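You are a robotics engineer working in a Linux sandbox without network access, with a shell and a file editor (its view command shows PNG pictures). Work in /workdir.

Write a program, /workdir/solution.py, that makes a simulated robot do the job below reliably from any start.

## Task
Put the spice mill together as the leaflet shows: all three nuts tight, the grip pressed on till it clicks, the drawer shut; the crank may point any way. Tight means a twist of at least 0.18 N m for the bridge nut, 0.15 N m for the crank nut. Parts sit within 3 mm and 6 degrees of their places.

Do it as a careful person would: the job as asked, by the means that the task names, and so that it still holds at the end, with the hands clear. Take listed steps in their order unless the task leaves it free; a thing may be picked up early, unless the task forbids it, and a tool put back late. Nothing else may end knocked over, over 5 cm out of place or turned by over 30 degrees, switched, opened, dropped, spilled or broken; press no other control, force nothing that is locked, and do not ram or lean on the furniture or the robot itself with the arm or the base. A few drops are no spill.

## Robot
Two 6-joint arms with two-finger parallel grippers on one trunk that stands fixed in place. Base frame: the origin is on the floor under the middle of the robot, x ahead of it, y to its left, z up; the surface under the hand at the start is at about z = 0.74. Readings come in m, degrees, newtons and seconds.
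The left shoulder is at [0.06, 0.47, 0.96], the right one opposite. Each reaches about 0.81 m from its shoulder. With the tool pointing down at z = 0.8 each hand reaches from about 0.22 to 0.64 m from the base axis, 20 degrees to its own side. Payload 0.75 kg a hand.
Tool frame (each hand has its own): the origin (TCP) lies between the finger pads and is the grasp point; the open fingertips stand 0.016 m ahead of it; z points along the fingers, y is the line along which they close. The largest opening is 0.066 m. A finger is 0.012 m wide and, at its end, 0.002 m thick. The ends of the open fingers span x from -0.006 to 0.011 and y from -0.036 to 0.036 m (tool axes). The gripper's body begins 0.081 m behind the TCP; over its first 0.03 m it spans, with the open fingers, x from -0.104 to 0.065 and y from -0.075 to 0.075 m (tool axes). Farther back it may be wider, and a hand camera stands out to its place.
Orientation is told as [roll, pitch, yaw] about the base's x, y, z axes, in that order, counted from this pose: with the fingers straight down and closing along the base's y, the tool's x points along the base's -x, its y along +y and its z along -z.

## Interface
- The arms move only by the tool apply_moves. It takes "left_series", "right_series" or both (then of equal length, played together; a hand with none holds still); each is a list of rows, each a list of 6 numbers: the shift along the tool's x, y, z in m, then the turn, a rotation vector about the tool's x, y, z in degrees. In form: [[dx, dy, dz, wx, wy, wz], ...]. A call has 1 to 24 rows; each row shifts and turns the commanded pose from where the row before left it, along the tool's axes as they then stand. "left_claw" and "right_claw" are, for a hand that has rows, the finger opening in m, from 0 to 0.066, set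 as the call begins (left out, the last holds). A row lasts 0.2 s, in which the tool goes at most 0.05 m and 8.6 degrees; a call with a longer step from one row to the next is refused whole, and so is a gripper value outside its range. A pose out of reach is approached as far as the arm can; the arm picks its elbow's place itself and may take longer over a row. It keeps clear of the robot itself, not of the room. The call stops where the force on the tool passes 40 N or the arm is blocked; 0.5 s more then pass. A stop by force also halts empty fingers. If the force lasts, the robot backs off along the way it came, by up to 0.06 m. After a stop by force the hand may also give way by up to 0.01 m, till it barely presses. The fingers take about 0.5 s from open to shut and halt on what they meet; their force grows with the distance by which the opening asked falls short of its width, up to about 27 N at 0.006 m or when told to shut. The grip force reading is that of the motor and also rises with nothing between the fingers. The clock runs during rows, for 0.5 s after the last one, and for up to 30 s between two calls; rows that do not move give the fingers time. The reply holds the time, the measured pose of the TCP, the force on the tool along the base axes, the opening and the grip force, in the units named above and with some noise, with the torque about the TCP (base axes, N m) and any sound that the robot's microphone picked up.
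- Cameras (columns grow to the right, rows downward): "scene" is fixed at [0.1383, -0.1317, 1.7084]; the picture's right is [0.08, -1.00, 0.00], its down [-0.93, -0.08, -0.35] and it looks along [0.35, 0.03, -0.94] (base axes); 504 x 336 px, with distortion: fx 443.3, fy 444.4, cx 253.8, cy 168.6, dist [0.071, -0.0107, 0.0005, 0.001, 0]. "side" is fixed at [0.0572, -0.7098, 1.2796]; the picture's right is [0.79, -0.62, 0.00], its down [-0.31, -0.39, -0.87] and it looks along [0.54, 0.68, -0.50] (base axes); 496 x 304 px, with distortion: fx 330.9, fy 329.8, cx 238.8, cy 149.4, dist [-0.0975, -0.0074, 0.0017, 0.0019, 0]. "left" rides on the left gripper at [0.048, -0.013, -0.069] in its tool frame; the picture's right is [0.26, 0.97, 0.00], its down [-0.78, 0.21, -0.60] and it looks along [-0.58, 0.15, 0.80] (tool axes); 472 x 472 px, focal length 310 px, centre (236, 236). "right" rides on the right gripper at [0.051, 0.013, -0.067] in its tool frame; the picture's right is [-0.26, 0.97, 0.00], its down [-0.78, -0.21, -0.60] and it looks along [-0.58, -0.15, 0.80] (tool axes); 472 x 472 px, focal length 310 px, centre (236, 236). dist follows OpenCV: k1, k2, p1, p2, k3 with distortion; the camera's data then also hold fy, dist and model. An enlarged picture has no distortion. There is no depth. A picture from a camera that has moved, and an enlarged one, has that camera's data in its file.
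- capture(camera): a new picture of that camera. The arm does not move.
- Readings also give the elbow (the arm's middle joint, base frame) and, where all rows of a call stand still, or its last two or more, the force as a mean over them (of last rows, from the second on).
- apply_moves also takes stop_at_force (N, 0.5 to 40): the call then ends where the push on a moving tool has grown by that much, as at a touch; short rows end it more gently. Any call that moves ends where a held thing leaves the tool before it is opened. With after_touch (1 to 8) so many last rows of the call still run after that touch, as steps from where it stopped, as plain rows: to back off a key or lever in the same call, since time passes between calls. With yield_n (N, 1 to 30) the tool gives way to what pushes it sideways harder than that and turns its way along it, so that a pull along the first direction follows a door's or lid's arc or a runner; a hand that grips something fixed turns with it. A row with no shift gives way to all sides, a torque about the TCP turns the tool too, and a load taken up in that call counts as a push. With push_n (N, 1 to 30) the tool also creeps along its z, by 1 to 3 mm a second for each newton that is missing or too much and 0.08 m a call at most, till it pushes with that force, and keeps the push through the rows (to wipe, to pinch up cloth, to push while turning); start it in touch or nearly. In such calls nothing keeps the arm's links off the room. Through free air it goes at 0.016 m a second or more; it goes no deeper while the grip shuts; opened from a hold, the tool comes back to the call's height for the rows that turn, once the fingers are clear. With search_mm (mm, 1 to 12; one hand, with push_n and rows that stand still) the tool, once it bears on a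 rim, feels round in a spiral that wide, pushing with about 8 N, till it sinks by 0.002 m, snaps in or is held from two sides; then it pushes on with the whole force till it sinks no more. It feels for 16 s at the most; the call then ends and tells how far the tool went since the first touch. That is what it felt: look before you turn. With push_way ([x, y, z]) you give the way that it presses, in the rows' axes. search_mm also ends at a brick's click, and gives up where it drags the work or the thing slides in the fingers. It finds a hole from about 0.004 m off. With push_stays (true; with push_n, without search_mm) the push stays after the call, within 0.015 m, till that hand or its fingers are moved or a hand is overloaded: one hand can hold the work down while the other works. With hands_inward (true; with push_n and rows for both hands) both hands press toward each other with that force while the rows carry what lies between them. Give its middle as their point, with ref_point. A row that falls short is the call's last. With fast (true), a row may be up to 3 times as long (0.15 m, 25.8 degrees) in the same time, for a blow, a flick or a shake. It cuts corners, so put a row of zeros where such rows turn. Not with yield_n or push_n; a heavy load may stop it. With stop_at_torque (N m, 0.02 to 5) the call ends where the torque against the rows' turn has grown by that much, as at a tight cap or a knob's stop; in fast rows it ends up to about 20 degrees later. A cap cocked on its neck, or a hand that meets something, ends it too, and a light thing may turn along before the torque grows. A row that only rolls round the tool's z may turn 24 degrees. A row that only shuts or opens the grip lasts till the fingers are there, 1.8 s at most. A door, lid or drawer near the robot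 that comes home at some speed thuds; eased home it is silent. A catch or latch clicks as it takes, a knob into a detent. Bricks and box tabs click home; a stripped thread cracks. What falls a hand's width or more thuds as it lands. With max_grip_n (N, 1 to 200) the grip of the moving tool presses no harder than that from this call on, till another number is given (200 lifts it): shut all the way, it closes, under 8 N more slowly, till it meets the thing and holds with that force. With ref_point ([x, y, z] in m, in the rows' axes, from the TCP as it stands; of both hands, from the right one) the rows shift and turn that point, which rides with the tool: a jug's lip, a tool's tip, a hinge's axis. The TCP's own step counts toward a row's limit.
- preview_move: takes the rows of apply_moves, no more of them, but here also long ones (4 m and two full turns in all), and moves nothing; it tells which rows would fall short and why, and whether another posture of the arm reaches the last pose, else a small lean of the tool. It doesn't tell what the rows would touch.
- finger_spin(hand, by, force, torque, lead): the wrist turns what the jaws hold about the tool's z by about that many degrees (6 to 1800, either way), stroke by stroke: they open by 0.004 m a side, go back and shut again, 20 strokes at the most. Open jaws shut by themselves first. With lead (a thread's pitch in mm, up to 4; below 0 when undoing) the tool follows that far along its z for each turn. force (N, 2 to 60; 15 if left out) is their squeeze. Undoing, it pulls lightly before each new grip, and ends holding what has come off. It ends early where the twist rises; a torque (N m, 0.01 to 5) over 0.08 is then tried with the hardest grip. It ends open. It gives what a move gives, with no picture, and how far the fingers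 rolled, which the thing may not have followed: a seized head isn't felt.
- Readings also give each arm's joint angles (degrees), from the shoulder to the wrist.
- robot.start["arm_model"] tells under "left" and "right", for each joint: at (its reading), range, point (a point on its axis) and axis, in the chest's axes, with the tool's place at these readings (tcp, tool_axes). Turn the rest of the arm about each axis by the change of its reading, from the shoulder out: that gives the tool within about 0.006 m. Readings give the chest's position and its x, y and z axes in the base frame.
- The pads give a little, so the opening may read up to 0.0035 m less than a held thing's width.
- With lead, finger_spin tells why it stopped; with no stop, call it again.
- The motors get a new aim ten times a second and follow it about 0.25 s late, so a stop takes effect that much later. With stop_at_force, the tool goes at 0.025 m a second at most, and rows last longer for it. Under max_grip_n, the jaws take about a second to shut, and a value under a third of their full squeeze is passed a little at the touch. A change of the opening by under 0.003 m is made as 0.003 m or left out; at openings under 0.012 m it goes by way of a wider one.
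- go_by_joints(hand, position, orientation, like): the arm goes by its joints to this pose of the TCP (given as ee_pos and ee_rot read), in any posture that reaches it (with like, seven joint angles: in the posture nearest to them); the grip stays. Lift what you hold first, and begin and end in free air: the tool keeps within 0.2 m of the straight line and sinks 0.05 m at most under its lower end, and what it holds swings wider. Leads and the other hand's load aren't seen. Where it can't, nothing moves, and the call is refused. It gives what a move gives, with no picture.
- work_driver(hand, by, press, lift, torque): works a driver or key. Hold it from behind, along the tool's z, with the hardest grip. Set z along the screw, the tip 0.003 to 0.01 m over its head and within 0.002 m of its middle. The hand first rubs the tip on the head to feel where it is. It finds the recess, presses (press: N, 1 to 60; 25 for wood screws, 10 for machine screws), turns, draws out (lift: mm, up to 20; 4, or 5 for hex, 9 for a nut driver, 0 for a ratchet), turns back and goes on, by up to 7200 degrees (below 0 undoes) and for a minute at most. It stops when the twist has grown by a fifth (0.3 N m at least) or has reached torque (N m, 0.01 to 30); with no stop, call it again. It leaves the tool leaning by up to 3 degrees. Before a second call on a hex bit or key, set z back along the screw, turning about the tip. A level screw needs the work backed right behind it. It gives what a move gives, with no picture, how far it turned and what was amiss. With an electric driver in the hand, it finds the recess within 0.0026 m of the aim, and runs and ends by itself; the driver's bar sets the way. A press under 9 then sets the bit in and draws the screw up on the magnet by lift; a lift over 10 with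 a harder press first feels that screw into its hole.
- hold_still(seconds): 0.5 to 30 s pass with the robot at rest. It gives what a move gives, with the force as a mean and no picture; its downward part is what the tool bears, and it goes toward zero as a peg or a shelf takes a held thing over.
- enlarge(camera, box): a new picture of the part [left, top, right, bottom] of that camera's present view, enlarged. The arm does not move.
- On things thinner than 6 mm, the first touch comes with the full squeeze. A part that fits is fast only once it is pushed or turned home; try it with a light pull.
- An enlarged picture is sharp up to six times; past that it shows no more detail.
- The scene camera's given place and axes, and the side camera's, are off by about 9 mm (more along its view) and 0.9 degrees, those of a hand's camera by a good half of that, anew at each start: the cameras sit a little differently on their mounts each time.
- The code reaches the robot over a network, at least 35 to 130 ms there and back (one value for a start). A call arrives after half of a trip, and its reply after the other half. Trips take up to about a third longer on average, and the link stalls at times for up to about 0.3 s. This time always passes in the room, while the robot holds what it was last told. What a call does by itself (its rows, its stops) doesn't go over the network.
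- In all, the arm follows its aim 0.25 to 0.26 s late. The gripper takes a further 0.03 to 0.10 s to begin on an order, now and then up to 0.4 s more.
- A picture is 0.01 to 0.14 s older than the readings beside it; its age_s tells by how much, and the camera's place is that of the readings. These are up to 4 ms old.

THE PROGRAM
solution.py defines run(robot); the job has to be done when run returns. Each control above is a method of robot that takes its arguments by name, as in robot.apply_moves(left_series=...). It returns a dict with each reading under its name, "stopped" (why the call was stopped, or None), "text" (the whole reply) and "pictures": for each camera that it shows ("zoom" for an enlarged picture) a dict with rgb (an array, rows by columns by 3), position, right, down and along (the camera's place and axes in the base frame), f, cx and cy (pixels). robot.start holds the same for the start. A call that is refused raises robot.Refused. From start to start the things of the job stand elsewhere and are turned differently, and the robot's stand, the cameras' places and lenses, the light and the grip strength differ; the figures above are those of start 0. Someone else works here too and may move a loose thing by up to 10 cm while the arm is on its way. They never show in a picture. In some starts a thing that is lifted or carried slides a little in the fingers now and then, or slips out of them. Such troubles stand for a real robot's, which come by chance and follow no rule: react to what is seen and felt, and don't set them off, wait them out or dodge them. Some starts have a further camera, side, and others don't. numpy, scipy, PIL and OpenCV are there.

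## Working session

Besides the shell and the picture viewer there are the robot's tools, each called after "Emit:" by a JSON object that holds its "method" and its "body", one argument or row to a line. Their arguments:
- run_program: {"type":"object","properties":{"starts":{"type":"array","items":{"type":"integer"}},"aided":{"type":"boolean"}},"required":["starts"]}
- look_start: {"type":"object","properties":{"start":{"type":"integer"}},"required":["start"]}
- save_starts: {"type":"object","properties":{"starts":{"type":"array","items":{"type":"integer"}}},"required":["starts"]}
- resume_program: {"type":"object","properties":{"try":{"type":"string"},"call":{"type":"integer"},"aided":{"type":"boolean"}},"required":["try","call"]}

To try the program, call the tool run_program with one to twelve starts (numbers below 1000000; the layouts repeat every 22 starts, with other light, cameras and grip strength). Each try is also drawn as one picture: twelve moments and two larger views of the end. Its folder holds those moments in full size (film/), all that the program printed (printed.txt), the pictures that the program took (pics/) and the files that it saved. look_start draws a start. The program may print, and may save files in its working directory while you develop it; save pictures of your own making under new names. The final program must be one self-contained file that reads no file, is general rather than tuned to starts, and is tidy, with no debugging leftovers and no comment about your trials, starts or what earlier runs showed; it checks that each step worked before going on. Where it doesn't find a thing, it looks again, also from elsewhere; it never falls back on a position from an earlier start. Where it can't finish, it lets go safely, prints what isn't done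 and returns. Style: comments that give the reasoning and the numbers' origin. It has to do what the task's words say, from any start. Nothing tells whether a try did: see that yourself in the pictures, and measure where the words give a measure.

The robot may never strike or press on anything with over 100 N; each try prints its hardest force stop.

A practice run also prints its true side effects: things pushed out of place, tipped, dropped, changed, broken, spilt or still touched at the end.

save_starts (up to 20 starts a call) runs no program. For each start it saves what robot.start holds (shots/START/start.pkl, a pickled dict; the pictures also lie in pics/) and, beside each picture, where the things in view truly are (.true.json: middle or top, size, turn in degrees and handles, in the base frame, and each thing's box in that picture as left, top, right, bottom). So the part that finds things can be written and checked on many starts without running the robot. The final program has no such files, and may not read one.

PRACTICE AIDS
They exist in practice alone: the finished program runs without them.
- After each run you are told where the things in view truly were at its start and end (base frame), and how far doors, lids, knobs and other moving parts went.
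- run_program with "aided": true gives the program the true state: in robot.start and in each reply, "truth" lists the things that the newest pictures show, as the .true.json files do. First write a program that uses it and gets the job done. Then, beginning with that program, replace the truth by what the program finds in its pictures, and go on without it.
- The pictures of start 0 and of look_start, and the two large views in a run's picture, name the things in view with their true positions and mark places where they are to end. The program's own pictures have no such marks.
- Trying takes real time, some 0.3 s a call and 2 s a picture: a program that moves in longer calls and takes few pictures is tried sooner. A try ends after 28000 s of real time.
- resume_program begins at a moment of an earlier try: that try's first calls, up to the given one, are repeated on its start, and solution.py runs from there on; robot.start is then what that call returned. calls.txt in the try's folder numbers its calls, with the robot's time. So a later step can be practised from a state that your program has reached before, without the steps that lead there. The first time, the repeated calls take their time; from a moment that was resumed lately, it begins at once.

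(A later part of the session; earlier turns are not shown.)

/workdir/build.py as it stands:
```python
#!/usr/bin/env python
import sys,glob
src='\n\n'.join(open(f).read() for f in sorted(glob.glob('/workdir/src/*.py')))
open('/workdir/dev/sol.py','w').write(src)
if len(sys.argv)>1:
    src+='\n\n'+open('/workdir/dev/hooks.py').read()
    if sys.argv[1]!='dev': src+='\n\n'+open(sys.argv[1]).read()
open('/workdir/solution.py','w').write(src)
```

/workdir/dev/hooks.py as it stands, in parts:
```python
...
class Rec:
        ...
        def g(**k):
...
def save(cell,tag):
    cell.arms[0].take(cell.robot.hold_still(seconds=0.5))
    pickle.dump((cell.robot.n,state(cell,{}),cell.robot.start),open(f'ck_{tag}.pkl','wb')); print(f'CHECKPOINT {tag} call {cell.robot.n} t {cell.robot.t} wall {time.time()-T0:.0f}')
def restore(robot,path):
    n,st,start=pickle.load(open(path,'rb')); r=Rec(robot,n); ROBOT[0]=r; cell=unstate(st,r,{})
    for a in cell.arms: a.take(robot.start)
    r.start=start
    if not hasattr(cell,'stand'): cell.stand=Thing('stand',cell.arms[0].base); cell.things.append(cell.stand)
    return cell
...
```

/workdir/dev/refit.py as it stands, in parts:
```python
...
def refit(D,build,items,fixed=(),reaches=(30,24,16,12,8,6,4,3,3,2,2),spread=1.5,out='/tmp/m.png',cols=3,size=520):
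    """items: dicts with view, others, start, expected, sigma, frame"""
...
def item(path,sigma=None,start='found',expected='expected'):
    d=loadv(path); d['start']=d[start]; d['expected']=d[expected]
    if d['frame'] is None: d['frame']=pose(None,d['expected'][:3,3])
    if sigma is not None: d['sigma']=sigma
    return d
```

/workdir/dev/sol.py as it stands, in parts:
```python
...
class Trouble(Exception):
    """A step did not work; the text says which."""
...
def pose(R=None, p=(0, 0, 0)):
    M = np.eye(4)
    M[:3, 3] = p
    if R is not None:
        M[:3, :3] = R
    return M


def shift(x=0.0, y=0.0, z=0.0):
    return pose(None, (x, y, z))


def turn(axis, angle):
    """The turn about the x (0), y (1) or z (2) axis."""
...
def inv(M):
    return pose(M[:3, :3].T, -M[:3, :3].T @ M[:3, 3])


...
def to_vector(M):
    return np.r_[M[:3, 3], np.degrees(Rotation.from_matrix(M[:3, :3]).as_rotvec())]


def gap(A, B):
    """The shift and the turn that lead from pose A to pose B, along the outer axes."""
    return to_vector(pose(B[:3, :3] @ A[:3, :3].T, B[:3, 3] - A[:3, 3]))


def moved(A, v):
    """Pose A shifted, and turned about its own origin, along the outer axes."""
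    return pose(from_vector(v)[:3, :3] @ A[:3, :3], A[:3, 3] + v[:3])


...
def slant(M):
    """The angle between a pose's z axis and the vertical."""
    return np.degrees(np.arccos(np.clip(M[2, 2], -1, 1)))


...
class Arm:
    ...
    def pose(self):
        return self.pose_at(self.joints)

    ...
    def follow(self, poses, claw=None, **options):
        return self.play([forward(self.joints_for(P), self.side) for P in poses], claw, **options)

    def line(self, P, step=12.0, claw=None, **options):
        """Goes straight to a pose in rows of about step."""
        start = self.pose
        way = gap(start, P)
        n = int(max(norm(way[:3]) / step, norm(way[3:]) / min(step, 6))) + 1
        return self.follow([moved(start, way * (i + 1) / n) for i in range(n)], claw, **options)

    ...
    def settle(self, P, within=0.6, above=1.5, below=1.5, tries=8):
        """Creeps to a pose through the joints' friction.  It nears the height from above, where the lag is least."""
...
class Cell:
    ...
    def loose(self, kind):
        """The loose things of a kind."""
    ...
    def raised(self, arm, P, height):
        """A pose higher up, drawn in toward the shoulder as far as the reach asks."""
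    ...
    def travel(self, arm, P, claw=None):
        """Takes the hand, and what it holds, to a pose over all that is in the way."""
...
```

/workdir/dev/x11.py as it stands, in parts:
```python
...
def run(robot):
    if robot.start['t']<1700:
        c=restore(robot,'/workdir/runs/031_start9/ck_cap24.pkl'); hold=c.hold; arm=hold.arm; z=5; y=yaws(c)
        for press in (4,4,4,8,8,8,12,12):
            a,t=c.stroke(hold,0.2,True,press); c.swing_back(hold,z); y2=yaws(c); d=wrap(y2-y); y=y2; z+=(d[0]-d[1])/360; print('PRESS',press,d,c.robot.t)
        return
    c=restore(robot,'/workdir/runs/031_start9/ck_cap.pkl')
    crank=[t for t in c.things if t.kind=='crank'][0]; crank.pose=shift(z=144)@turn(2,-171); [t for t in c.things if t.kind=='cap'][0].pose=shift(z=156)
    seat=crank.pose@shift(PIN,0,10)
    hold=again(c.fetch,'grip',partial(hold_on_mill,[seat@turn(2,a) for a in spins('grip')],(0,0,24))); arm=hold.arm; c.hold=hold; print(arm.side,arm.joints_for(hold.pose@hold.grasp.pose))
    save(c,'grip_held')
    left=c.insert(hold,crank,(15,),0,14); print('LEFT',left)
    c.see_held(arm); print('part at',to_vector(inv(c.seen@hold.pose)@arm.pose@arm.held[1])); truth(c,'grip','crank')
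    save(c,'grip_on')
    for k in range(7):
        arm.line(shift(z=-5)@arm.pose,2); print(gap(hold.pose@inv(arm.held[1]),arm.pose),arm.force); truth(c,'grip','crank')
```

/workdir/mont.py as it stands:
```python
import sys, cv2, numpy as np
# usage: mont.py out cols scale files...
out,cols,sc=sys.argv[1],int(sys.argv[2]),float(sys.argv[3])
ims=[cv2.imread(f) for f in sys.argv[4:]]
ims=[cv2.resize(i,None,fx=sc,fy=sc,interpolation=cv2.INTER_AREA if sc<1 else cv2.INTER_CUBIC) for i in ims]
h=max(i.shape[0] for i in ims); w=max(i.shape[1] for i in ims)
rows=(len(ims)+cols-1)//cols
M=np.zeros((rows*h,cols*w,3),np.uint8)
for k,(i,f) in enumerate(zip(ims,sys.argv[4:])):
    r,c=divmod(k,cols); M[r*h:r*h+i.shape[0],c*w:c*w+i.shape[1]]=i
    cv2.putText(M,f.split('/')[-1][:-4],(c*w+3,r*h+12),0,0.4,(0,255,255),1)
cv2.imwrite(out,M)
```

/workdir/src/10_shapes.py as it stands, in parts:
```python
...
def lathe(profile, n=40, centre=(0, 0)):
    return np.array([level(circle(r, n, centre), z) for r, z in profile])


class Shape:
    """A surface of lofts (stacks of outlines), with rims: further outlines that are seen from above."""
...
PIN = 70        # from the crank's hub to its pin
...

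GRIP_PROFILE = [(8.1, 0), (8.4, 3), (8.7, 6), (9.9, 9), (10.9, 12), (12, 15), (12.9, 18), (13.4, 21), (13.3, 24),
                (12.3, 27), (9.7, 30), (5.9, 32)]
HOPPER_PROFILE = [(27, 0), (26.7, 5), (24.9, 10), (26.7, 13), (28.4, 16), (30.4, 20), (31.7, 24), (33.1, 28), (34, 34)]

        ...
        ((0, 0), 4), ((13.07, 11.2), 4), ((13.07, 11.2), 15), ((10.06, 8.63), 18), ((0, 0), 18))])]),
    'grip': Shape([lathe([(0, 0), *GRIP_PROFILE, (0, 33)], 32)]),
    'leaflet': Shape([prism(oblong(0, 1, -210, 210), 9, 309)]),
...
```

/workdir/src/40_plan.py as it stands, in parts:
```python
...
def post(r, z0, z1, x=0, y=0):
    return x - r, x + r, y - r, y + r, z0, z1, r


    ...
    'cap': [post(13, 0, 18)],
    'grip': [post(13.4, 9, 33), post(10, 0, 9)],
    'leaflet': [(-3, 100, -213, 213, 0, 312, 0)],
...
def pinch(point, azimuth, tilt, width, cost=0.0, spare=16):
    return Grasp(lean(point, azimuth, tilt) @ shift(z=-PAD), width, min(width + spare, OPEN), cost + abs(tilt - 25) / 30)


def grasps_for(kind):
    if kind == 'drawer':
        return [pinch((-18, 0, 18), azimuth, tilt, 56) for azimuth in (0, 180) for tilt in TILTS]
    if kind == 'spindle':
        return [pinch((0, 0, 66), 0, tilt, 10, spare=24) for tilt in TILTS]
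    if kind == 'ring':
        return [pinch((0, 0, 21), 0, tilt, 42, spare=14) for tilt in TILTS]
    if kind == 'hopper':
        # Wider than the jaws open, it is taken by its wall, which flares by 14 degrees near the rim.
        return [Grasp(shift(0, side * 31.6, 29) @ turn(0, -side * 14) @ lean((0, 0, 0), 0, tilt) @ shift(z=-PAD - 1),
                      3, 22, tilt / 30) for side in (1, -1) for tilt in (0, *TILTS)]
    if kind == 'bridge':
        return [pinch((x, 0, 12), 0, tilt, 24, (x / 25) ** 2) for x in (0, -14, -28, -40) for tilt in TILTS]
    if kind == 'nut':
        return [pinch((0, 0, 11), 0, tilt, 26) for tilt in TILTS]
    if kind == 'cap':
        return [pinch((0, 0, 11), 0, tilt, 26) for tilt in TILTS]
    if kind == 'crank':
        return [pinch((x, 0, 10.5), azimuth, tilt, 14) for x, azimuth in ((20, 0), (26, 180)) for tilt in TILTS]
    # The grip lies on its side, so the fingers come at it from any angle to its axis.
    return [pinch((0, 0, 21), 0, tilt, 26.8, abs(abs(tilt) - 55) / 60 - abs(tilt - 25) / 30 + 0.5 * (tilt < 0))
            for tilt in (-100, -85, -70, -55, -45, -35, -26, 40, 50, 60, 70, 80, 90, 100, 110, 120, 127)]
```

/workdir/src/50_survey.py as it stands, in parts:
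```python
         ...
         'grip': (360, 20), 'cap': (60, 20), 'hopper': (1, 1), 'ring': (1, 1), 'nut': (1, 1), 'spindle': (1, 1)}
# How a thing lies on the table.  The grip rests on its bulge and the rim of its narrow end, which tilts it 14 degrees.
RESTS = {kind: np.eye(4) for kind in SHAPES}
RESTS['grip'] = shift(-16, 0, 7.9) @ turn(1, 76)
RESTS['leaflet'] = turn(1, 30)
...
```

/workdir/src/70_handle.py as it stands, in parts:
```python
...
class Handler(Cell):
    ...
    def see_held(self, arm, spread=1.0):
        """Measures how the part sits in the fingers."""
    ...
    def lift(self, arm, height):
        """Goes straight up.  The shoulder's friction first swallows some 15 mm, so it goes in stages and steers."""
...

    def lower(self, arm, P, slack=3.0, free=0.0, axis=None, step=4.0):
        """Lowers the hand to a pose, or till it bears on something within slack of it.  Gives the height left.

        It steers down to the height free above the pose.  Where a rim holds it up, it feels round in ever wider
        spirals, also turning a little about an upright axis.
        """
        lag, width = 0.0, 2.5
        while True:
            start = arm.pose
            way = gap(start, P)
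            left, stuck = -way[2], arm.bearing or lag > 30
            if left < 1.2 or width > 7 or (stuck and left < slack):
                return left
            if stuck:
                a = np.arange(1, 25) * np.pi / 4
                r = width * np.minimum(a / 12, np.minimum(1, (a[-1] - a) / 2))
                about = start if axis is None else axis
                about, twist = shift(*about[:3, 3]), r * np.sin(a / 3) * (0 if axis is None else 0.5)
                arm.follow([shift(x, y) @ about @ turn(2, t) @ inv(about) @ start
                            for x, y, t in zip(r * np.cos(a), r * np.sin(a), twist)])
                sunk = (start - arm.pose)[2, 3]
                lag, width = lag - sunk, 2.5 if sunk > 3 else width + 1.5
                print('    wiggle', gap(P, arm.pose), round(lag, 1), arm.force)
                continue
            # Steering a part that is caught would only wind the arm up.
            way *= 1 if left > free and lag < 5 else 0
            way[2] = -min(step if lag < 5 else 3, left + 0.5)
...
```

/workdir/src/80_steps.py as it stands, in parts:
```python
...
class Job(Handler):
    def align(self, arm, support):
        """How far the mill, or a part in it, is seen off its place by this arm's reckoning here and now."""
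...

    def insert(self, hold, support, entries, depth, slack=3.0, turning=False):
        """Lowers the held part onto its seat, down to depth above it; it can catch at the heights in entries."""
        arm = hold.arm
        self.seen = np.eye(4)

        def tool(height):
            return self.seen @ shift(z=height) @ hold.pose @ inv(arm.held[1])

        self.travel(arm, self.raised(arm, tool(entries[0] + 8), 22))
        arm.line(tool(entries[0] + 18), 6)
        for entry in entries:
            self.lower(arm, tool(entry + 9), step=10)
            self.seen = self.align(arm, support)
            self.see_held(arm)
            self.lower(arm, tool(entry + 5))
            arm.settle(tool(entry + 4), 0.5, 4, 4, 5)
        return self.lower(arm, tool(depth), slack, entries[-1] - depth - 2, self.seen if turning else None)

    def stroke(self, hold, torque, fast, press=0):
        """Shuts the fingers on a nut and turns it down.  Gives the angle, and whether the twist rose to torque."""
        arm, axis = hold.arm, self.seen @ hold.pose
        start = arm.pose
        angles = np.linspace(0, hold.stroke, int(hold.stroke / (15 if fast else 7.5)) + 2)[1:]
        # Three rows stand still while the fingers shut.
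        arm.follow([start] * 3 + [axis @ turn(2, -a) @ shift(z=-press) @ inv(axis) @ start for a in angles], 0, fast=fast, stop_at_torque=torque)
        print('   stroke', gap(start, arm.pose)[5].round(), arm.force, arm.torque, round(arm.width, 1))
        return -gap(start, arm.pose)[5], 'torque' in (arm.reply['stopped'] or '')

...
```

```bash
cd /workdir && head -8 runs/032_start9/printed.txt | cut -c1-200; python mont.py /tmp/m.png 3 0.55 runs/032_start9/d*grip.jpg runs/032_start9/d*crank.jpg
```

```text
PLAN grip left 0.2 0.6 [-7.79  0.   25.5 ] 60 [ -69.14  -10.95  154.     -0.     -0.   -111.  ]
   see 1179 grip 0.59 n161 d [ 1.18 -1.59  0.99 -0.04 -0.06  0.69]
   see 1181 grip 0.52 n218 d [-0.06 -0.11 -0.13 -0.05 -0.07 -0.03]
before [ 0.41  0.17 -1.5  -0.01 -0.28 -0.33]
width 24.9 [ 0.84 -0.82 -1.68 -0.11 -0.25 -0.32]
   see 1192 grip 0.59 n207 d [ 0.67 -0.61 -1.36 -1.22 -7.09 -1.27]
left [-28.67  42.7   70.62 -58.98  72.31 106.52]
CHECKPOINT grip_held call 1193 t 1826.0 wall 655
```

View /tmp/m.png

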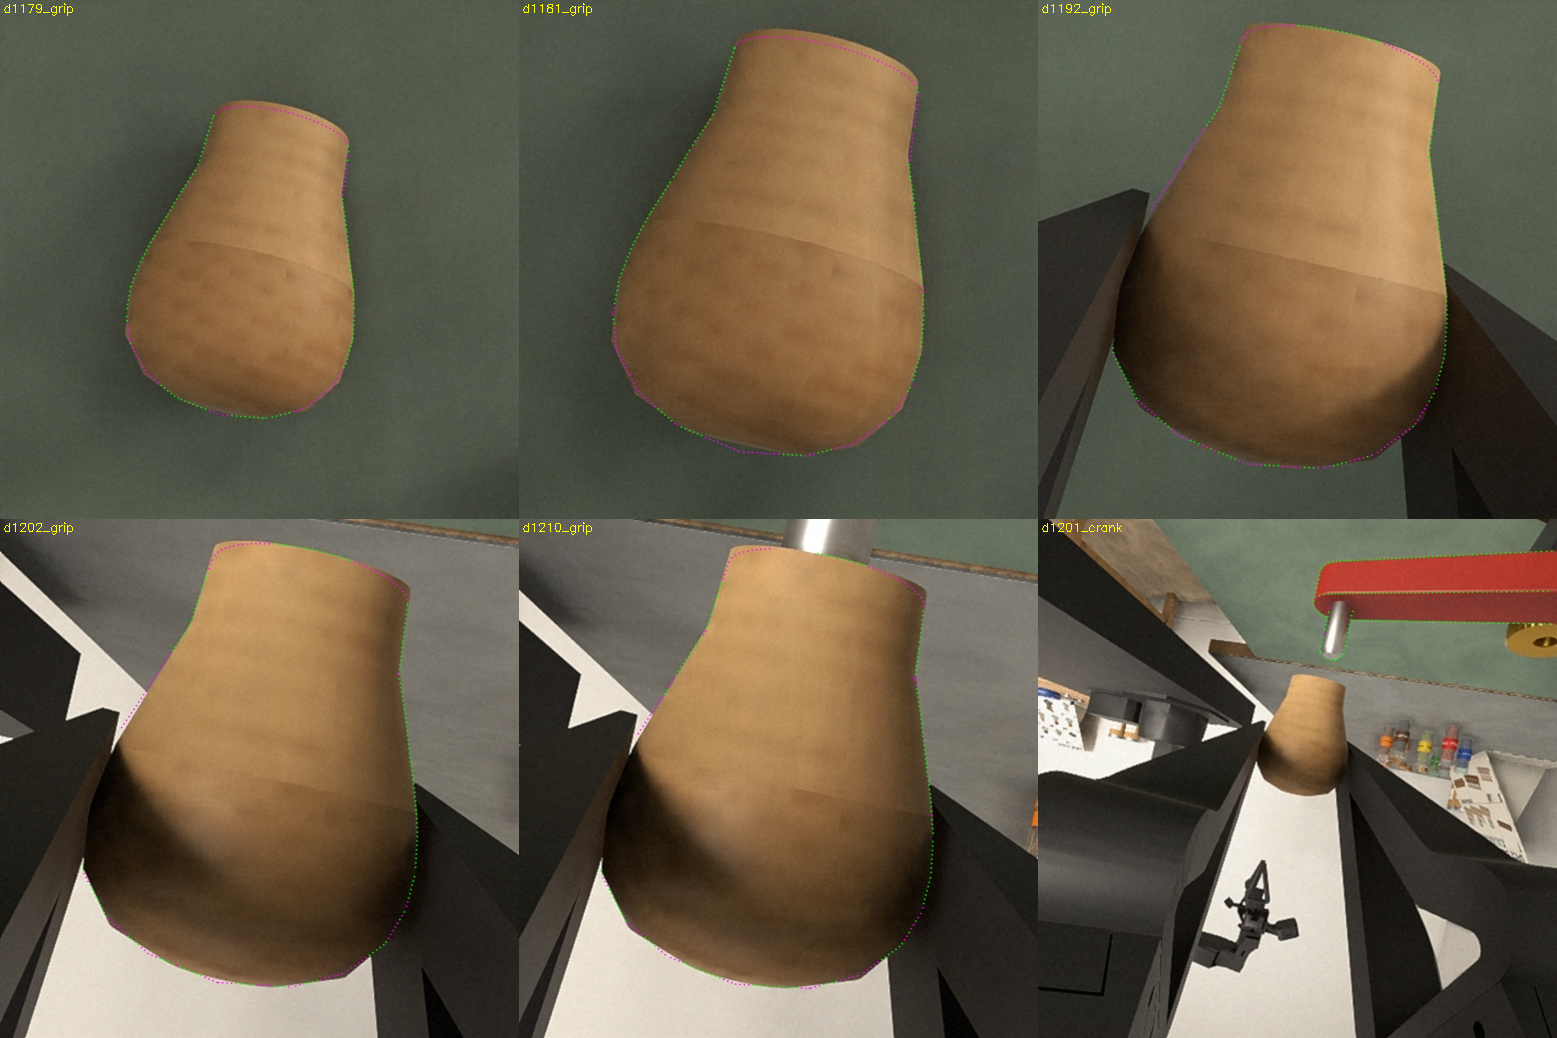

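Emit:
{"method": "resume_program", "body": {
  "try": "031_start9",
  "call": 1086,
  "aided": true
}}

```text
start 9: the program ran to its end; ended at 1683 s after 44 calls; force stops 0; side effects: none; picture: runs/033_start9/film.png
truly, at the start (base frame, m): spice drawer middle [0.352, 0.106, 0.756], turned 100.0 degrees; burr spindle middle [0.499, 0.277, 0.805], turned -103.0 degrees; ring burr middle [0.298, 0.246, 0.753], turned -163.0 degrees; copper hopper middle [0.479, 0.4, 0.757], turned -138.0 degrees; mill bridge middle [0.352, -0.193, 0.747], turned 40.0 degrees; mill crank middle [0.503, -0.181, 0.752], turned 138.0 degrees; bridge nut middle [0.427, -0.095, 0.748], turned -69.0 degrees; bridge nut middle [0.268, -0.071, 0.748], turned 22.0 degrees; crank nut middle [0.507, -0.082, 0.749], turned -9.0 degrees; crank grip middle [0.291, 0.023, 0.752], turned -125.0 degrees; spindle block middle [0.499, 0.277, 0.749], turned -103.0 degrees
truly, at the end (base frame, m): spice drawer middle [0.352, 0.106, 0.756], turned 100.0 degrees; burr spindle middle [0.537, 0.08, 0.845], turned -170.0 degrees; copper hopper middle [0.536, 0.081, 0.831], turned 159.0 degrees; mill bridge middle [0.537, 0.08, 0.855], turned 89.0 degrees; mill crank middle [0.504, 0.074, 0.895], turned -170.0 degrees; bridge nut middle [0.537, 0.128, 0.87], turned -151.0 degrees; bridge nut middle [0.537, 0.032, 0.87], turned 29.0 degrees; crank nut middle [0.537, 0.08, 0.906], turned -54.0 degrees; crank grip middle [0.291, 0.023, 0.752], turned -125.0 degrees; spindle block middle [0.492, 0.279, 0.749], turned -103.0 degrees; leaflet middle [0.777, 0.001, 0.873], turned -74.0 degrees
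   stroke -101.0 [-2.7  2.7  2.7] [-0.07 -0.09  0.02] 23.8
   back [-1.18  0.11 -6.67  0.16  1.41 -0.47] [ 2.1 -1.8  1.3]
PRESS 4 [-101.   -6.] 1623.6
   stroke -102.0 [-3.7  3.5 -2.5] [-0.03 -0.2   0.04] 23.4
   back [ 1.48 -0.73  5.55 -0.3  -0.06 -0.01] [ 0.4 -0.4  1.3]
PRESS 4 [-103.  -50.] 1634.4
   stroke -102.0 [-4.3  4.5 -1.7] [ 0.01 -0.05  0.04] 23.4
   back [ 0.21 -2.31  7.67 -1.07  0.11 -0.11] [-0.3  0.   1.4]
PRESS 4 [-101.  -52.] 1642.1
   stroke -102.0 [-2.8  3.1  5.1] [-0.1  -0.11  0.06] 23.8
   back [-1.07 -0.88 -0.36  0.25  0.24  0.29] [ 1.1 -0.6  0.7]
PRESS 8 [-102.   -3.] 1649.4
   stroke -101.0 [-3.5  1.8  7.1] [-0.1   0.   -0.01] 23.4
   back [-0.2  -0.48  0.57  0.06  0.61  0.09] [ 1.1 -1.4  0.3]
PRESS 8 [-103.   -1.] 1658.7
   stroke -101.0 [-2.8  2.5  5.3] [-0.09 -0.07  0.  ] 23.8
   back [-1.02 -0.35 -1.6  -0.03  0.69  0.21] [ 1.  -1.5 -0.3]
PRESS 8 [-101.   -3.] 1667.7
   stroke -102.0 [-3.4  3.5  7.8] [-0.04  0.05  0.04] 23.4
   back [-0.92 -0.13 -0.58  0.15  0.62  0.07] [ 0.9 -1.8  1.1]
PRESS 12 [-105.   -2.] 1675.6
   stroke -101.0 [-5.   4.4  9. ] [ 0.03 -0.01  0.01] 23.6
   back [-0.71  0.25 -1.03  0.48  0.37  0.11] [-1.1  1.3  0.6]
PRESS 12 [-100.    0.] 1683.1
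```

```bash
cd /workdir; cat > dev/rf_grip.py <<'E'
from refit import *
R='/workdir/runs/032_start9/v%04d_grip.pkl'
its=[item(R%n,(3,3,0.5,.3,.3,2)) for n in (1179,1181)]
its[0]['expected']=its[0]['start']=shift(*(its[0]['found']-its[0]['expected'])[:2,3])@its[0]['expected']
for it in its: print(to_vector(it['start']),slant(it['start']))
h=item(R%1192,(2,0.5,2,1,1,1),start='expected')
h2=item(R%1202,(2,0.5,2,1,1,1),start='expected')
h2['start']=h2['expected']=h2['frame']@inv(h['frame'])@h['expected']
P=[(8.1,0),(8.7,6.5),(12.6,16.5),(13.4,20.5),(13.3,24.5),(11.5,29),(6,32.3)]
D={}
for i,(r,z) in enumerate(P): D['r%d'%i]=r; D['z%d'%i]=z
def b(d): return Shape([lathe([(0,d.z0),*[(getattr(d,'r%d'%i),getattr(d,'z%d'%i)) for i in range(len(P))],(0,33)],32)])
refit(D,b,its+[h,h2],('z0',),cols=2,size=700)
E
cd dev && python rf_grip.py
```

```text
[-260.19  -55.33    7.95    9.96   75.53  -12.76] 75.99270456614128
[-260.24  -55.44    8.82    9.46   75.43  -12.24] 75.84906279721581
{'r0': 7.98, 'z0': -0.0, 'r1': 8.5, 'z1': 6.03, 'r2': 12.43, 'z2': 16.79, 'r3': 13.29, 'z3': 20.85, 'r4': 13.35, 'z4': 24.65, 'r5': 11.62, 'z5': 30.23, 'r6': 5.03, 'z6': 32.91}
0.57 [-0.75  0.19  0.1  -0.01 -0.01  0.8 ] [-260.92  -55.12    8.05    9.43   75.57  -12.09]
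0.71 [-0.75 -0.04 -0.18 -0.   -0.01  0.27] [-260.94  -55.37    8.77    9.29   75.52  -11.97]
0.7 [ 0.18 -0.57  0.33  0.08  0.02 -0.28] [-259.9   -57.41   35.62    9.05   75.26  -12.09]
0.7 [ 0.25 -0.57  0.35  0.11 -0.06 -0.31] [ -68.91   -9.65  178.37    6.36    6.11 -111.14]
```

View /tmp/m.png

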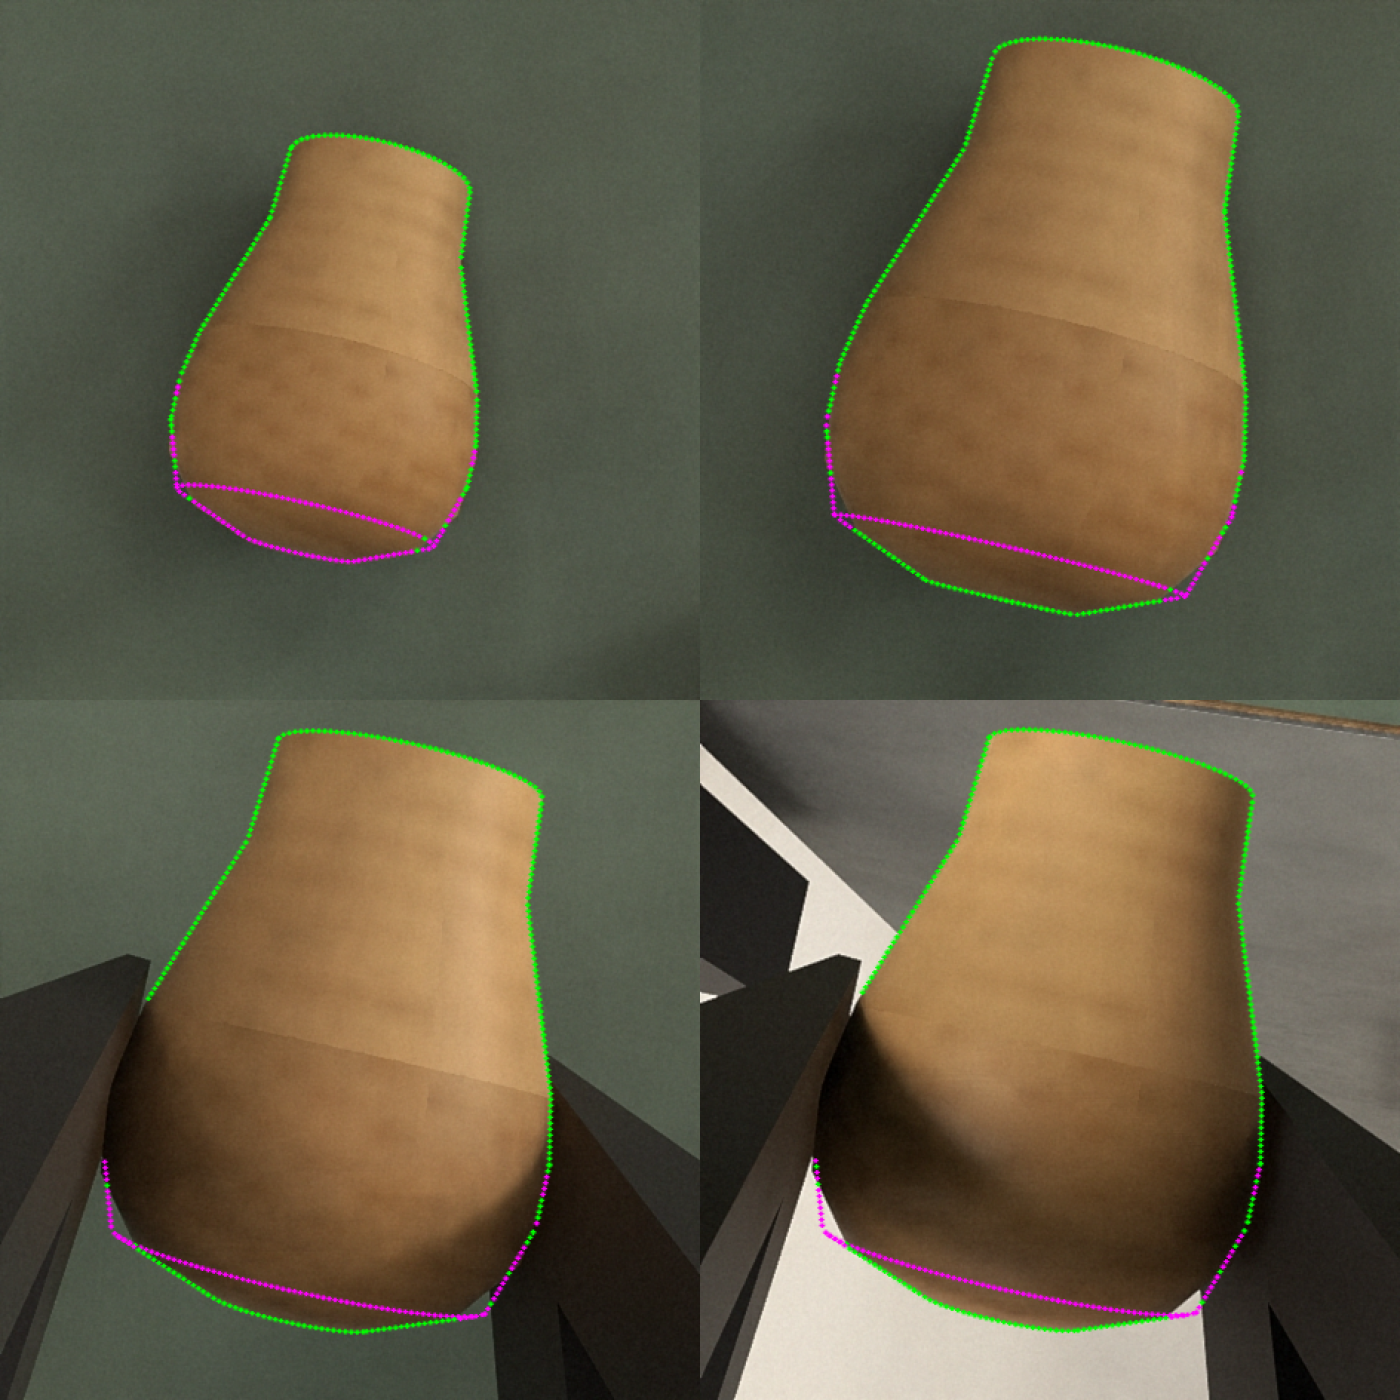

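```bash
cd /workdir/dev && sed -i 's/^P=.*/P=[(8,0),(8.5,6),(12.4,16.8),(13.4,21.5),(13,26),(9.9,30.7),(5,32.9)]/; s/size=700/size=450,reaches=(16,12,8,6,4,3,3,2,2,2)/; s/cols=2/cols=4/' rf_grip.py && python rf_grip.py
```

```text
[-260.19  -55.33    7.95    9.96   75.53  -12.76] 75.99270456614128
[-260.24  -55.44    8.82    9.46   75.43  -12.24] 75.84906279721581
{'r0': 7.99, 'z0': -0.0, 'r1': 8.51, 'z1': 6.02, 'r2': 12.49, 'z2': 16.92, 'r3': 13.47, 'z3': 21.79, 'r4': 13.03, 'z4': 26.91, 'r5': 9.99, 'z5': 30.98, 'r6': 4.95, 'z6': 33.0}
0.99 [-0.7   0.15  0.31 -0.02 -0.04  0.84] [-260.86  -55.16    8.26    9.4    75.53  -12.06]
1.0 [-0.76 -0.01 -0.41  0.01  0.03  0.24] [-260.95  -55.34    8.53    9.32   75.56  -11.99]
0.99 [ 0.12 -0.54  0.51  0.03 -0.   -0.27] [-259.88  -57.38   35.42    9.11   75.24  -12.09]
0.97 [ 0.18 -0.55  0.55  0.08 -0.05 -0.32] [ -68.95   -9.84  178.31    6.38    6.1  -111.11]
```

View /tmp/m.png

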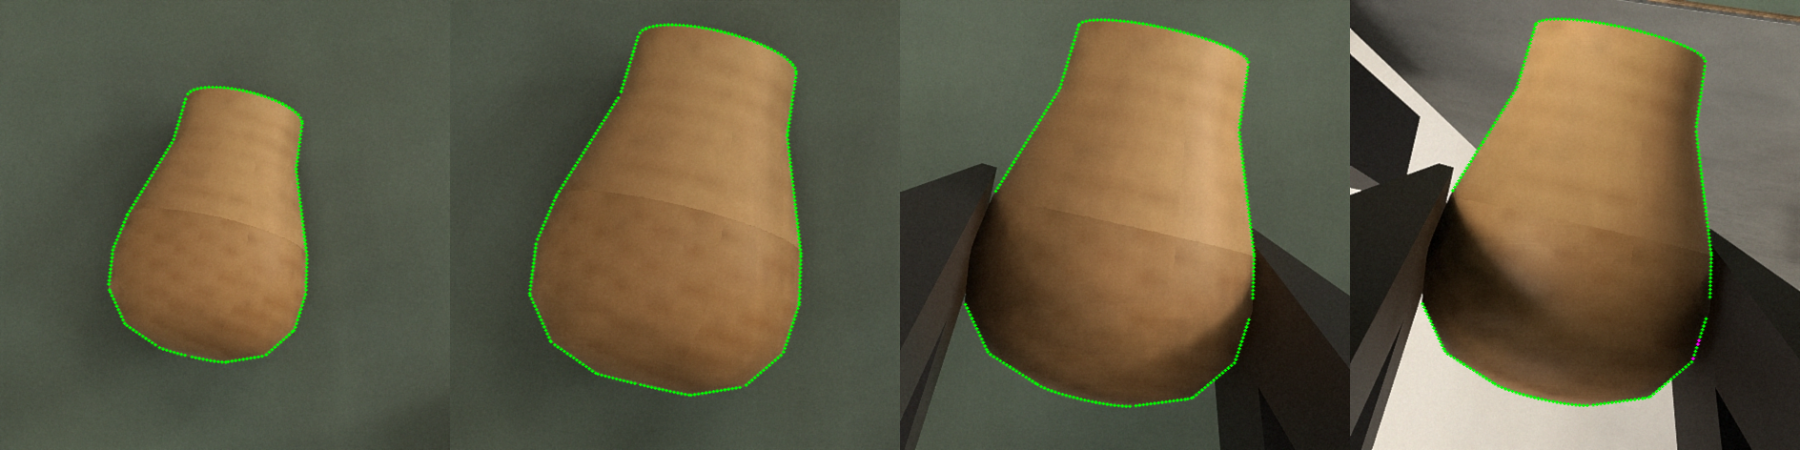

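```bash
cd /workdir && python - <<'E'
import re
p='/workdir/src/10_shapes.py'; s=open(p).read()
a=s.index("GRIP_PROFILE ="); b=s.index("HOPPER_PROFILE =")
s=s[:a]+s[b:]
s=s.replace("Shape([lathe([(0, 0), *GRIP_PROFILE, (0, 33)], 32)])","Shape([lathe([(0, 0), (8, 0), (8.5, 6), (12.5, 17), (13.5, 22), (13, 27), (10, 31), (5, 33), (0, 33)], 32)])")
open(p,'w').write(s)
p='/workdir/src/50_survey.py'; s=open(p).read()
s=s.replace("shift(-16, 0, 7.9) @ turn(1, 76)","shift(-16, 0, 7.7) @ turn(1, 75.2)").replace("tilts it 14 degrees","tilts it 15 degrees")
open(p,'w').write(s)
p='/workdir/src/40_plan.py'; s=open(p).read()
s=s.replace("pinch((0, 0, 21), 0, tilt, 26.8,","pinch((0, 0, 22.5), 0, tilt, 27,").replace("[post(13.4, 9, 33), post(10, 0, 9)]","[post(13.5, 9, 33), post(10, 0, 9)]")
open(p,'w').write(s)
p='/workdir/dev/x11.py'; s=open(p).read()
s=s.replace("    seat=crank.pose@shift(PIN,0,10)\n","    seat=crank.pose@shift(PIN,0,10); g=c.loose('grip')[0]; g.pose=g.pose@turn(1,-0.8)\n")
s=s.replace("for k in range(7):","for k in range(9):").replace("arm.line(shift(z=-5)@arm.pose,2); print(gap(hold.pose@inv(arm.held[1]),arm.pose),arm.force)","P=c.seen@hold.pose@inv(arm.held[1]); w=gap(arm.pose,P); w[2]=-6; w[3:]*=.5; w[:2]*=.7; arm.line(moved(arm.pose,w),2); print(gap(P,arm.pose),arm.force)")
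open(p,'w').write(s)
E
./build.py dev/x11.py
```

```text
(no output)
```

Emit:
{"method": "resume_program", "body": {
  "try": "031_start9",
  "call": 1175,
  "aided": true
}}

```text
start 9: the program ran to its end; ended at 1859 s after 53 calls; force stops 0; side effects: mill crank is still touched; mill knob is still touched; picture: runs/034_start9/film.png
truly, at the start (base frame, m): spice drawer middle [0.352, 0.106, 0.756], turned 100.0 degrees; burr spindle middle [0.499, 0.277, 0.805], turned -103.0 degrees; ring burr middle [0.298, 0.246, 0.753], turned -163.0 degrees; copper hopper middle [0.479, 0.4, 0.757], turned -138.0 degrees; mill bridge middle [0.352, -0.193, 0.747], turned 40.0 degrees; mill crank middle [0.503, -0.181, 0.752], turned 138.0 degrees; bridge nut middle [0.427, -0.095, 0.748], turned -69.0 degrees; bridge nut middle [0.268, -0.071, 0.748], turned 22.0 degrees; crank nut middle [0.507, -0.082, 0.749], turned -9.0 degrees; crank grip middle [0.291, 0.023, 0.752], turned -125.0 degrees; spindle block middle [0.499, 0.277, 0.749], turned -103.0 degrees
truly, at the end (base frame, m): spice drawer middle [0.352, 0.106, 0.756], turned 100.0 degrees; burr spindle middle [0.537, 0.08, 0.845], turned 44.0 degrees; copper hopper middle [0.536, 0.081, 0.831], turned 159.0 degrees; mill bridge middle [0.537, 0.08, 0.855], turned 89.0 degrees; mill crank middle [0.504, 0.085, 0.896], turned 171.0 degrees; bridge nut middle [0.537, 0.032, 0.87], turned 29.0 degrees; crank nut middle [0.537, 0.08, 0.905], turned 158.0 degrees; crank grip middle [0.464, 0.065, 0.897], turned -179.0 degrees; spindle block middle [0.492, 0.279, 0.749], turned -103.0 degrees; leaflet middle [0.777, 0.001, 0.873], turned -74.0 degrees; cacao vial middle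 [0.527, -0.62, 0.784], turned -69.0 degrees
]
    sink [ 0.06  0.14  0.2   0.05 -0.52  0.27] 8.0 [-0.3 -1.2  0.7]
   see 1201 mill 0.00 n0 d [0. 0. 0. 0. 0. 0.]
   see 1201 crank 0.92 n158 d [ 1.51 -1.44 -0.29  0.4  -0.27  0.55]
   see 1202 grip 0.97 n204 d [-0.05 -0.11 -0.07 -0.26  0.11  0.13]
    sink [-1.68  1.04 -2.14  0.09  0.54 -0.12] 0 [-3.3  1.1  0.1]
    sink [ 1.56 -0.6  15.51 -0.03 -0.33 -0.03] 2.5 [0.3 0.4 0.8]
    sink [ 1.34 -1.5  13.85 -0.57 -0.36  0.28] 4.8 [ 2.3 -0.9  4.8]
    sink [ 1.34 -1.37 13.69 -0.83 -0.19  0.41] 8.6 [ 1.5 -0.9  8. ]
LEFT 13.68502456851948
   see 1208 grip 0.97 n204 d [ 0.    0.01  0.    0.03 -0.01  0.38]
part at [ 1.75  1.78 14.66  0.34 -0.69  0.64]
   TRUTH mill crank [-34.77  -6.33 156.  ] yaw -170.0 {'tilt': 1}
   TRUTH crank grip [-67.77 -15.33 184.  ] yaw 101.0 {}
CHECKPOINT grip_on call 1210 t 1845.7 wall 55
[ 1.32 -0.67 13.7  -0.66 -0.09  0.62] [-0.1  0.1  8.7]
   TRUTH mill crank [-34.77  -6.33 156.  ] yaw -171.0 {'tilt': 1}
   TRUTH crank grip [-67.77 -15.33 184.  ] yaw 101.0 {}
[ 1.26 -0.59 13.7  -0.82 -0.48  0.44] [ 0.9  0.1 11.2]
   TRUTH mill crank [-34.77  -6.33 156.  ] yaw -171.0 {'tilt': 1}
   TRUTH crank grip [-68.77 -15.33 184.  ] yaw 101.0 {'tilt': 1}
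[ 1.13 -0.58 13.54 -1.09 -0.58  0.21] [ 1.2 -0.1 16.7]
   TRUTH mill crank [-34.77  -6.33 156.  ] yaw -171.0 {'tilt': 1}
   TRUTH crank grip [-68.77 -15.33 184.  ] yaw 101.0 {'tilt': 1}
[ 1.15 -0.67 13.35 -1.14 -0.44  0.24] [ 0.8  0.3 19.4]
   TRUTH mill crank [-34.77  -6.33 156.  ] yaw -171.0 {'tilt': 1}
   TRUTH crank grip [-68.77 -15.33 184.  ] yaw 101.0 {'tilt': 1}
[-5.96 -1.91 -9.59  1.23  0.56 -0.87] [ 2.7 -2.5  3.4]
   TRUTH mill crank [-34.77   4.67 156.  ] yaw 172.0 {'tilt': 1}
   TRUTH crank grip [-74.77  -9.33 166.  ] yaw 151.0 {'tilt': 81}
[ -8.17  -0.15 -22.48   2.06   1.05  -1.25] [-4.2  0.3  4.9]
   TRUTH mill crank [-34.77   5.67 156.  ] yaw 170.0 {'tilt': 1}
   TRUTH crank grip [-76.77  -8.33 160.  ] yaw 173.0 {'tilt': 95}
[ -4.78  -3.36 -26.5    0.45  -0.08  -0.96] [-4.6  1.2  7.7]
   TRUTH mill crank [-32.77   5.67 156.  ] yaw 169.0 {}
   TRUTH crank grip [-73.77 -12.33 158.  ] yaw -177.0 {'tilt': 103}
[ -3.64  -4.76 -27.02  -0.17  -0.25  -1.35] [-7.7  3.3 11.6]
   TRUTH mill crank [-32.77   4.67 156.  ] yaw 170.0 {}
   TRUTH crank grip [-72.77 -13.33 157.  ] yaw -178.0 {'tilt': 102}
[ -3.35  -5.97 -27.34  -0.98  -0.11  -1.05] [-8.4  1.8 16. ]
   TRUTH mill crank [-32.77   4.67 156.  ] yaw 171.0 {'tilt': 1}
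   TRUTH crank grip [-72.77 -15.33 157.  ] yaw -179.0 {'tilt': 102}
```

```bash
cd /workdir && sed -n '/^1196/,/^1209/p' runs/034_start9/moves.txt | cut -c1-210; cat dev/rel.py; head -8 runs/034_start9/printed.txt | cut -c1-150
```

```text
1196 1834.1 apply l 3 [11.5 -1.3  7.2 -0.   0.9  0.3] {} -> [0.4588, 0.0667, 0.9498] [1.6, -55.9, -115.1] F [2.9, -0.7, 0.4] T [-0.01, 0.05, -0.03] w 0.0251 33.2 
1197 1835.2 apply l 3 [ 8.3 -2.   5.5  0.5  0.6 -0.7] {} -> [0.4574, 0.0686, 0.9427] [1.0, -55.4, -114.5] F [1.4, -1.0, 0.1] T [0.02, 0.03, -0.03] w 0.0251 32.6 
1198 1836.5 apply l 3 [ 7.6 -0.2  6.5  0.5  0.1 -0.3] {} -> [0.4575, 0.0681, 0.9381] [1.0, -55.2, -114.5] F [-0.3, -0.2, 1.0] T [0.05, 0.03, -0.07] w 0.0251 33.5 
1199 1837.3 apply l 1 [ 2.5 -0.2  1.7  0.  -0.   0. ] {} -> [0.4568, 0.0683, 0.9342] [0.8, -55.2, -114.4] F [-0.1, -0.8, 0.8] T [0.01, 0.05, -0.05] w 0.0251 32.6 
1200 1838.1 apply l 1 [ 1.8 -0.1  1.3  0.  -0.   0. ] {} -> [0.4569, 0.0679, 0.9327] [1.0, -55.1, -114.5] F [-0.3, -1.2, 0.7] T [0.02, 0.03, -0.07] w 0.0251 32.6 
1203 1839.9 apply l 4 [ 2.6  2.7  3.2 -0.2  0.5 -0.3] {} -> [0.4564, 0.0664, 0.9259] [-0.5, -54.7, -113.2] F [-3.3, 1.1, 0.1] T [-0.06, 0.06, -0.05] w 0.0251 32.3 
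1204 1840.7 apply l 1 [-0.2  2.   0.2 -0.4  0.1  0.4] {} -> [0.4583, 0.0651, 0.9251] [0.0, -54.6, -113.6] F [-3.4, 1.2, 0.3] T [-0.01, 0.04, -0.03] w 0.0251 32.5 
1205 1841.9 apply l 3 [ 3.4 -0.4  2.1 -0.2  0.   0.2] {} -> [0.4597, 0.0648, 0.9236] [1.0, -54.5, -114.4] F [0.3, 0.4, 0.8] T [-0.03, 0.05, -0.03] w 0.0251 33.0 
1206 1843.1 apply l 3 [ 3.2 -1.9  2.3  0.2 -0.1 -0.3] {} -> [0.4592, 0.0639, 0.9219] [1.4, -55.0, -114.5] F [2.3, -0.9, 4.8] T [0.01, -0.01, -0.02] w 0.0251 32.3 
1207 1844.3 apply l 3 [ 3.8 -1.9  1.5  0.5  0.4 -0.3] {} -> [0.4591, 0.064, 0.9217] [1.3, -55.3, -114.3] F [1.5, -0.9, 8.0] T [-0.02, 0.01, 0.05] w 0.0251 33.1 
1210 1845.7 hold_ l 1 [0. 0. 0. 0. 0. 0.] {'seconds': 0.5} -> [0.4591, 0.0641, 0.9217] [1.3, -55.3, -114.4] F [2.0, -0.3, 7.2] T [-0.09, -0.01, 0.03] w 0.0251 32.9 
1210 1845.7 hold_ r 1 [0. 0. 0. 0. 0. 0.] {'seconds': 0.5} -> [0.2972, -0.5587, 1.1318] [0.5, -3.1, -20.0] F [1.0, -1.3, 0.1] T [-0.04, 0.01, -0.04] w 0.0258 0.0 
1211 1847.1 apply l 4 [ 5.2 -1.4  2.9  0.5  0.3 -0. ] {} -> [0.4592, 0.0647, 0.9217] [1.0, -55.2, -114.2] F [-0.1, 0.1, 8.7] T [-0.08, -0.05, 0.05] w 0.0251 33.0 
1213 1848.6 apply l 4 [ 5.  -1.3  3.3  0.4  0.3  0.1] {} -> [0.4591, 0.0648, 0.9217] [1.7, -55.2, -115.0] F [0.9, 0.1, 11.2] T [0.01, 0.0, 0.04] w 0.0251 32.8 
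1215 1850.0 apply l 4 [ 4.9 -1.2  3.3  0.4  0.3 -0.2] {} -> [0.4589, 0.0648, 0.9215] [2.0, -55.4, -115.5] F [1.2, -0.1, 16.7] T [-0.02, 0.09, 0.0] w 0.0251 33.5 
1217 1851.5 apply l 4 [ 5.  -1.1  3.2  0.4  0.4 -0.3] {} -> [0.4589, 0.0647, 0.9213] [1.8, -55.5, -115.3] F [0.8, 0.3, 19.4] T [-0.05, 0.12, -0.04] w 0.0251 32.8 
1219 1853.0 apply l 4 [ 5.  -1.1  3.2  0.3  0.4 -0.3] {} -> [0.4516, 0.0642, 0.8986] [-1.3, -53.7, -113.9] F [2.7, -2.5, 3.4] T [-0.04, 0.01, 0.0] w 0.026 32.9 
1221 1854.5 apply l 4 [ 6.5  3.1  1.3 -0.5 -0.5  0.2] {} -> [0.4492, 0.0663, 0.8858] [-2.6, -53.1, -113.3] F [-4.2, 0.3, 4.9] T [0.07, 0.03, 0.02] w 0.0253 33.1 
1223 1856.2 apply l 5 [ 6.1  5.   1.8 -0.9 -0.8  0.4] {} -> [0.452, 0.0629, 0.8817] [0.1, -54.2, -115.4] F [-4.6, 1.2, 7.7] T [0.12, -0.09, 0.01] w 0.0251 32.3 
1225 1857.6 apply l 4 [ 6.9  1.9  0.7 -0.4 -0.2 -0.2] {} -> [0.453, 0.0614, 0.8811] [0.7, -54.7, -116.3] F [-7.7, 3.3, 11.6] T [0.17, -0.2, 0.15] w 0.0253 33.2 
1227 1859.1 apply l 4 [ 7.2  0.7  0.1 -0.4  0.  -0.5] {} -> [0.453, 0.0601, 0.8807] [1.0, -55.5, -116.3] F [-8.4, 1.8, 16.0] T [0.22, -0.2, 0.2] w 0.0253 33.2 
"""hand poses (tip centre) in the mill frame from moves.txt: rel.py run ck first last x y"""
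import re,sys
from refit import *
run,ck,a,b,x,y=sys.argv[1:7]
n,st,start=pickle.load(open(f'/workdir/runs/{run}/ck_{ck}.pkl','rb'))
for l in open(f'/workdir/runs/{run}/moves.txt'):
    k=l.split()
    if int(a)<=int(k[0])<=int(b):
        arm=st['arms'][k[3]=='r']; side=arm['side']
        m=re.search(r"-> (\[.*?\]) (\[.*?\]) F (\[.*?\]) T (\[.*?\]) w (\S+) (\S+)",l)
        M=pose(Rotation.from_euler('xyz',eval(m[2]),degrees=True).as_matrix()@np.diag([-1,1,-1]),np.array(eval(m[1]))*1e3); q=inverse(M,side)
        T=shift(-float(x),-float(y),0)@inv(st.get('seen',np.eye(4)))@arm['base']@forward(q+arm['offsets'],side)@arm['tool']
        az=heading(T[:2,1])-90; R=turn(2,-az); tip=apply(R@T,(0,0,16))
        print(k[0],k[1],round(az),round(180-slant(T),1),'tip',tip,'F',R[:3,:3]@eval(m[3]),'T',m[4],m[5],m[6],'q',q.round())
PLAN grip left 0.2 0.6 [-7.79  0.   27.  ] 60 [ -69.14  -10.95  154.     -0.     -0.   -111.  ]
   see 1179 grip 1.00 n165 d [ 0.57 -1.5   0.31  0.06  0.15  0.85]
   see 1181 grip 1.00 n221 d [-0.13 -0.09 -0.09  0.18  0.12  0.11]
before [-0.36 -0.22  0.57 -0.11  0.12 -0.05]
width 25.1 [ 0.49 -0.22  0.56  0.12 -0.13 -0.33]
   see 1192 grip 0.99 n204 d [ 0.31 -0.08 -0.06  1.52 -0.28  0.2 ]
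left [-28.67  42.57  70.55 -58.93  72.4  106.34]
CHECKPOINT grip_held call 1193 t 1825.3 wall 24
```

```bash
cd /workdir && python - <<'E'
p='/workdir/src/70_handle.py'; s=open(p).read()
s=s.replace("def lower(self, arm, P, slack=3.0, free=0.0, axis=None, step=4.0):","def lower(self, arm, P, slack=3.0, free=0.0, axis=None, step=4.0, widest=7):")
s=s.replace("if left < 1.2 or width > 7 or (stuck and left < slack):","if left < 1.2 or (stuck and (left < slack or width > widest)):")
s=s.replace("""                arm.follow([shift(x, y) @ about""","""                arm.follow([shift(x + way[0], y + way[1]) @ about""")
open(p,'w').write(s)
p='/workdir/src/80_steps.py'; s=open(p).read()
a=s.index("    def insert("); b=s.index("    def stroke(")
s=s[:a]+'''    def insert(self, hold, support, entries, depth, slack=3.0, turning=False, widest=4):
        """Lowers the held part onto its seat, down to depth above it; it can catch at the heights in entries.

        Where it is held up more than slack too high, it is lifted and aimed anew.
        """
        arm = hold.arm
        self.seen = np.eye(4)

        def tool(height):
            return self.seen @ shift(z=height) @ hold.pose @ inv(arm.held[1])

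        self.travel(arm, self.raised(arm, tool(entries[0] + 8), 22))
        arm.line(tool(entries[0] + 18), 6)
        for entry, goal in zip(entries, (*np.add(entries[1:], 9), depth)):
            self.lower(arm, tool(entry + 9), step=10)
            for _ in range(4 if widest else 9):
                self.seen = self.align(arm, support)
                self.see_held(arm)
                self.lower(arm, tool(entry + 4), step=3)
                arm.settle(tool(entry + 2.5), 0.5, 3, 2, 6)
                print('    aimed', gap(tool(entry), arm.pose))
                left = self.lower(arm, tool(goal), slack, entry - goal - 2, self.seen if turning else None, 3, widest)
                if left < slack:
                    break
                self.lift(arm, entry + 10 - goal - left)
            else:
                raise Trouble(f'the {arm.held[0].kind} did not go into its place')
        return left

'''+s[b:]
open(p,'w').write(s)
p='/workdir/dev/x11.py'; s=open(p).read()
a=s.index("    if robot.start['t']<1700"); b=s.index("    left=c.insert(hold,crank")
s=s[:a]+"    c=restore(robot,'/workdir/runs/034_start9/ck_grip_held.pkl'); hold=c.hold; arm=hold.arm; crank=[t for t in c.things if t.kind=='crank'][0]\n"+s[b:].replace("(15,),0,14)","(15,),0,12.5,widest=0)")
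s+="        if arm.force[2]>26 or 'click' in c.robot.text: break\n    print(c.robot.text); save(c,'pressed')\n"
open(p,'w').write(s)
E
./build.py dev/x11.py
```

```text
(no output)
```

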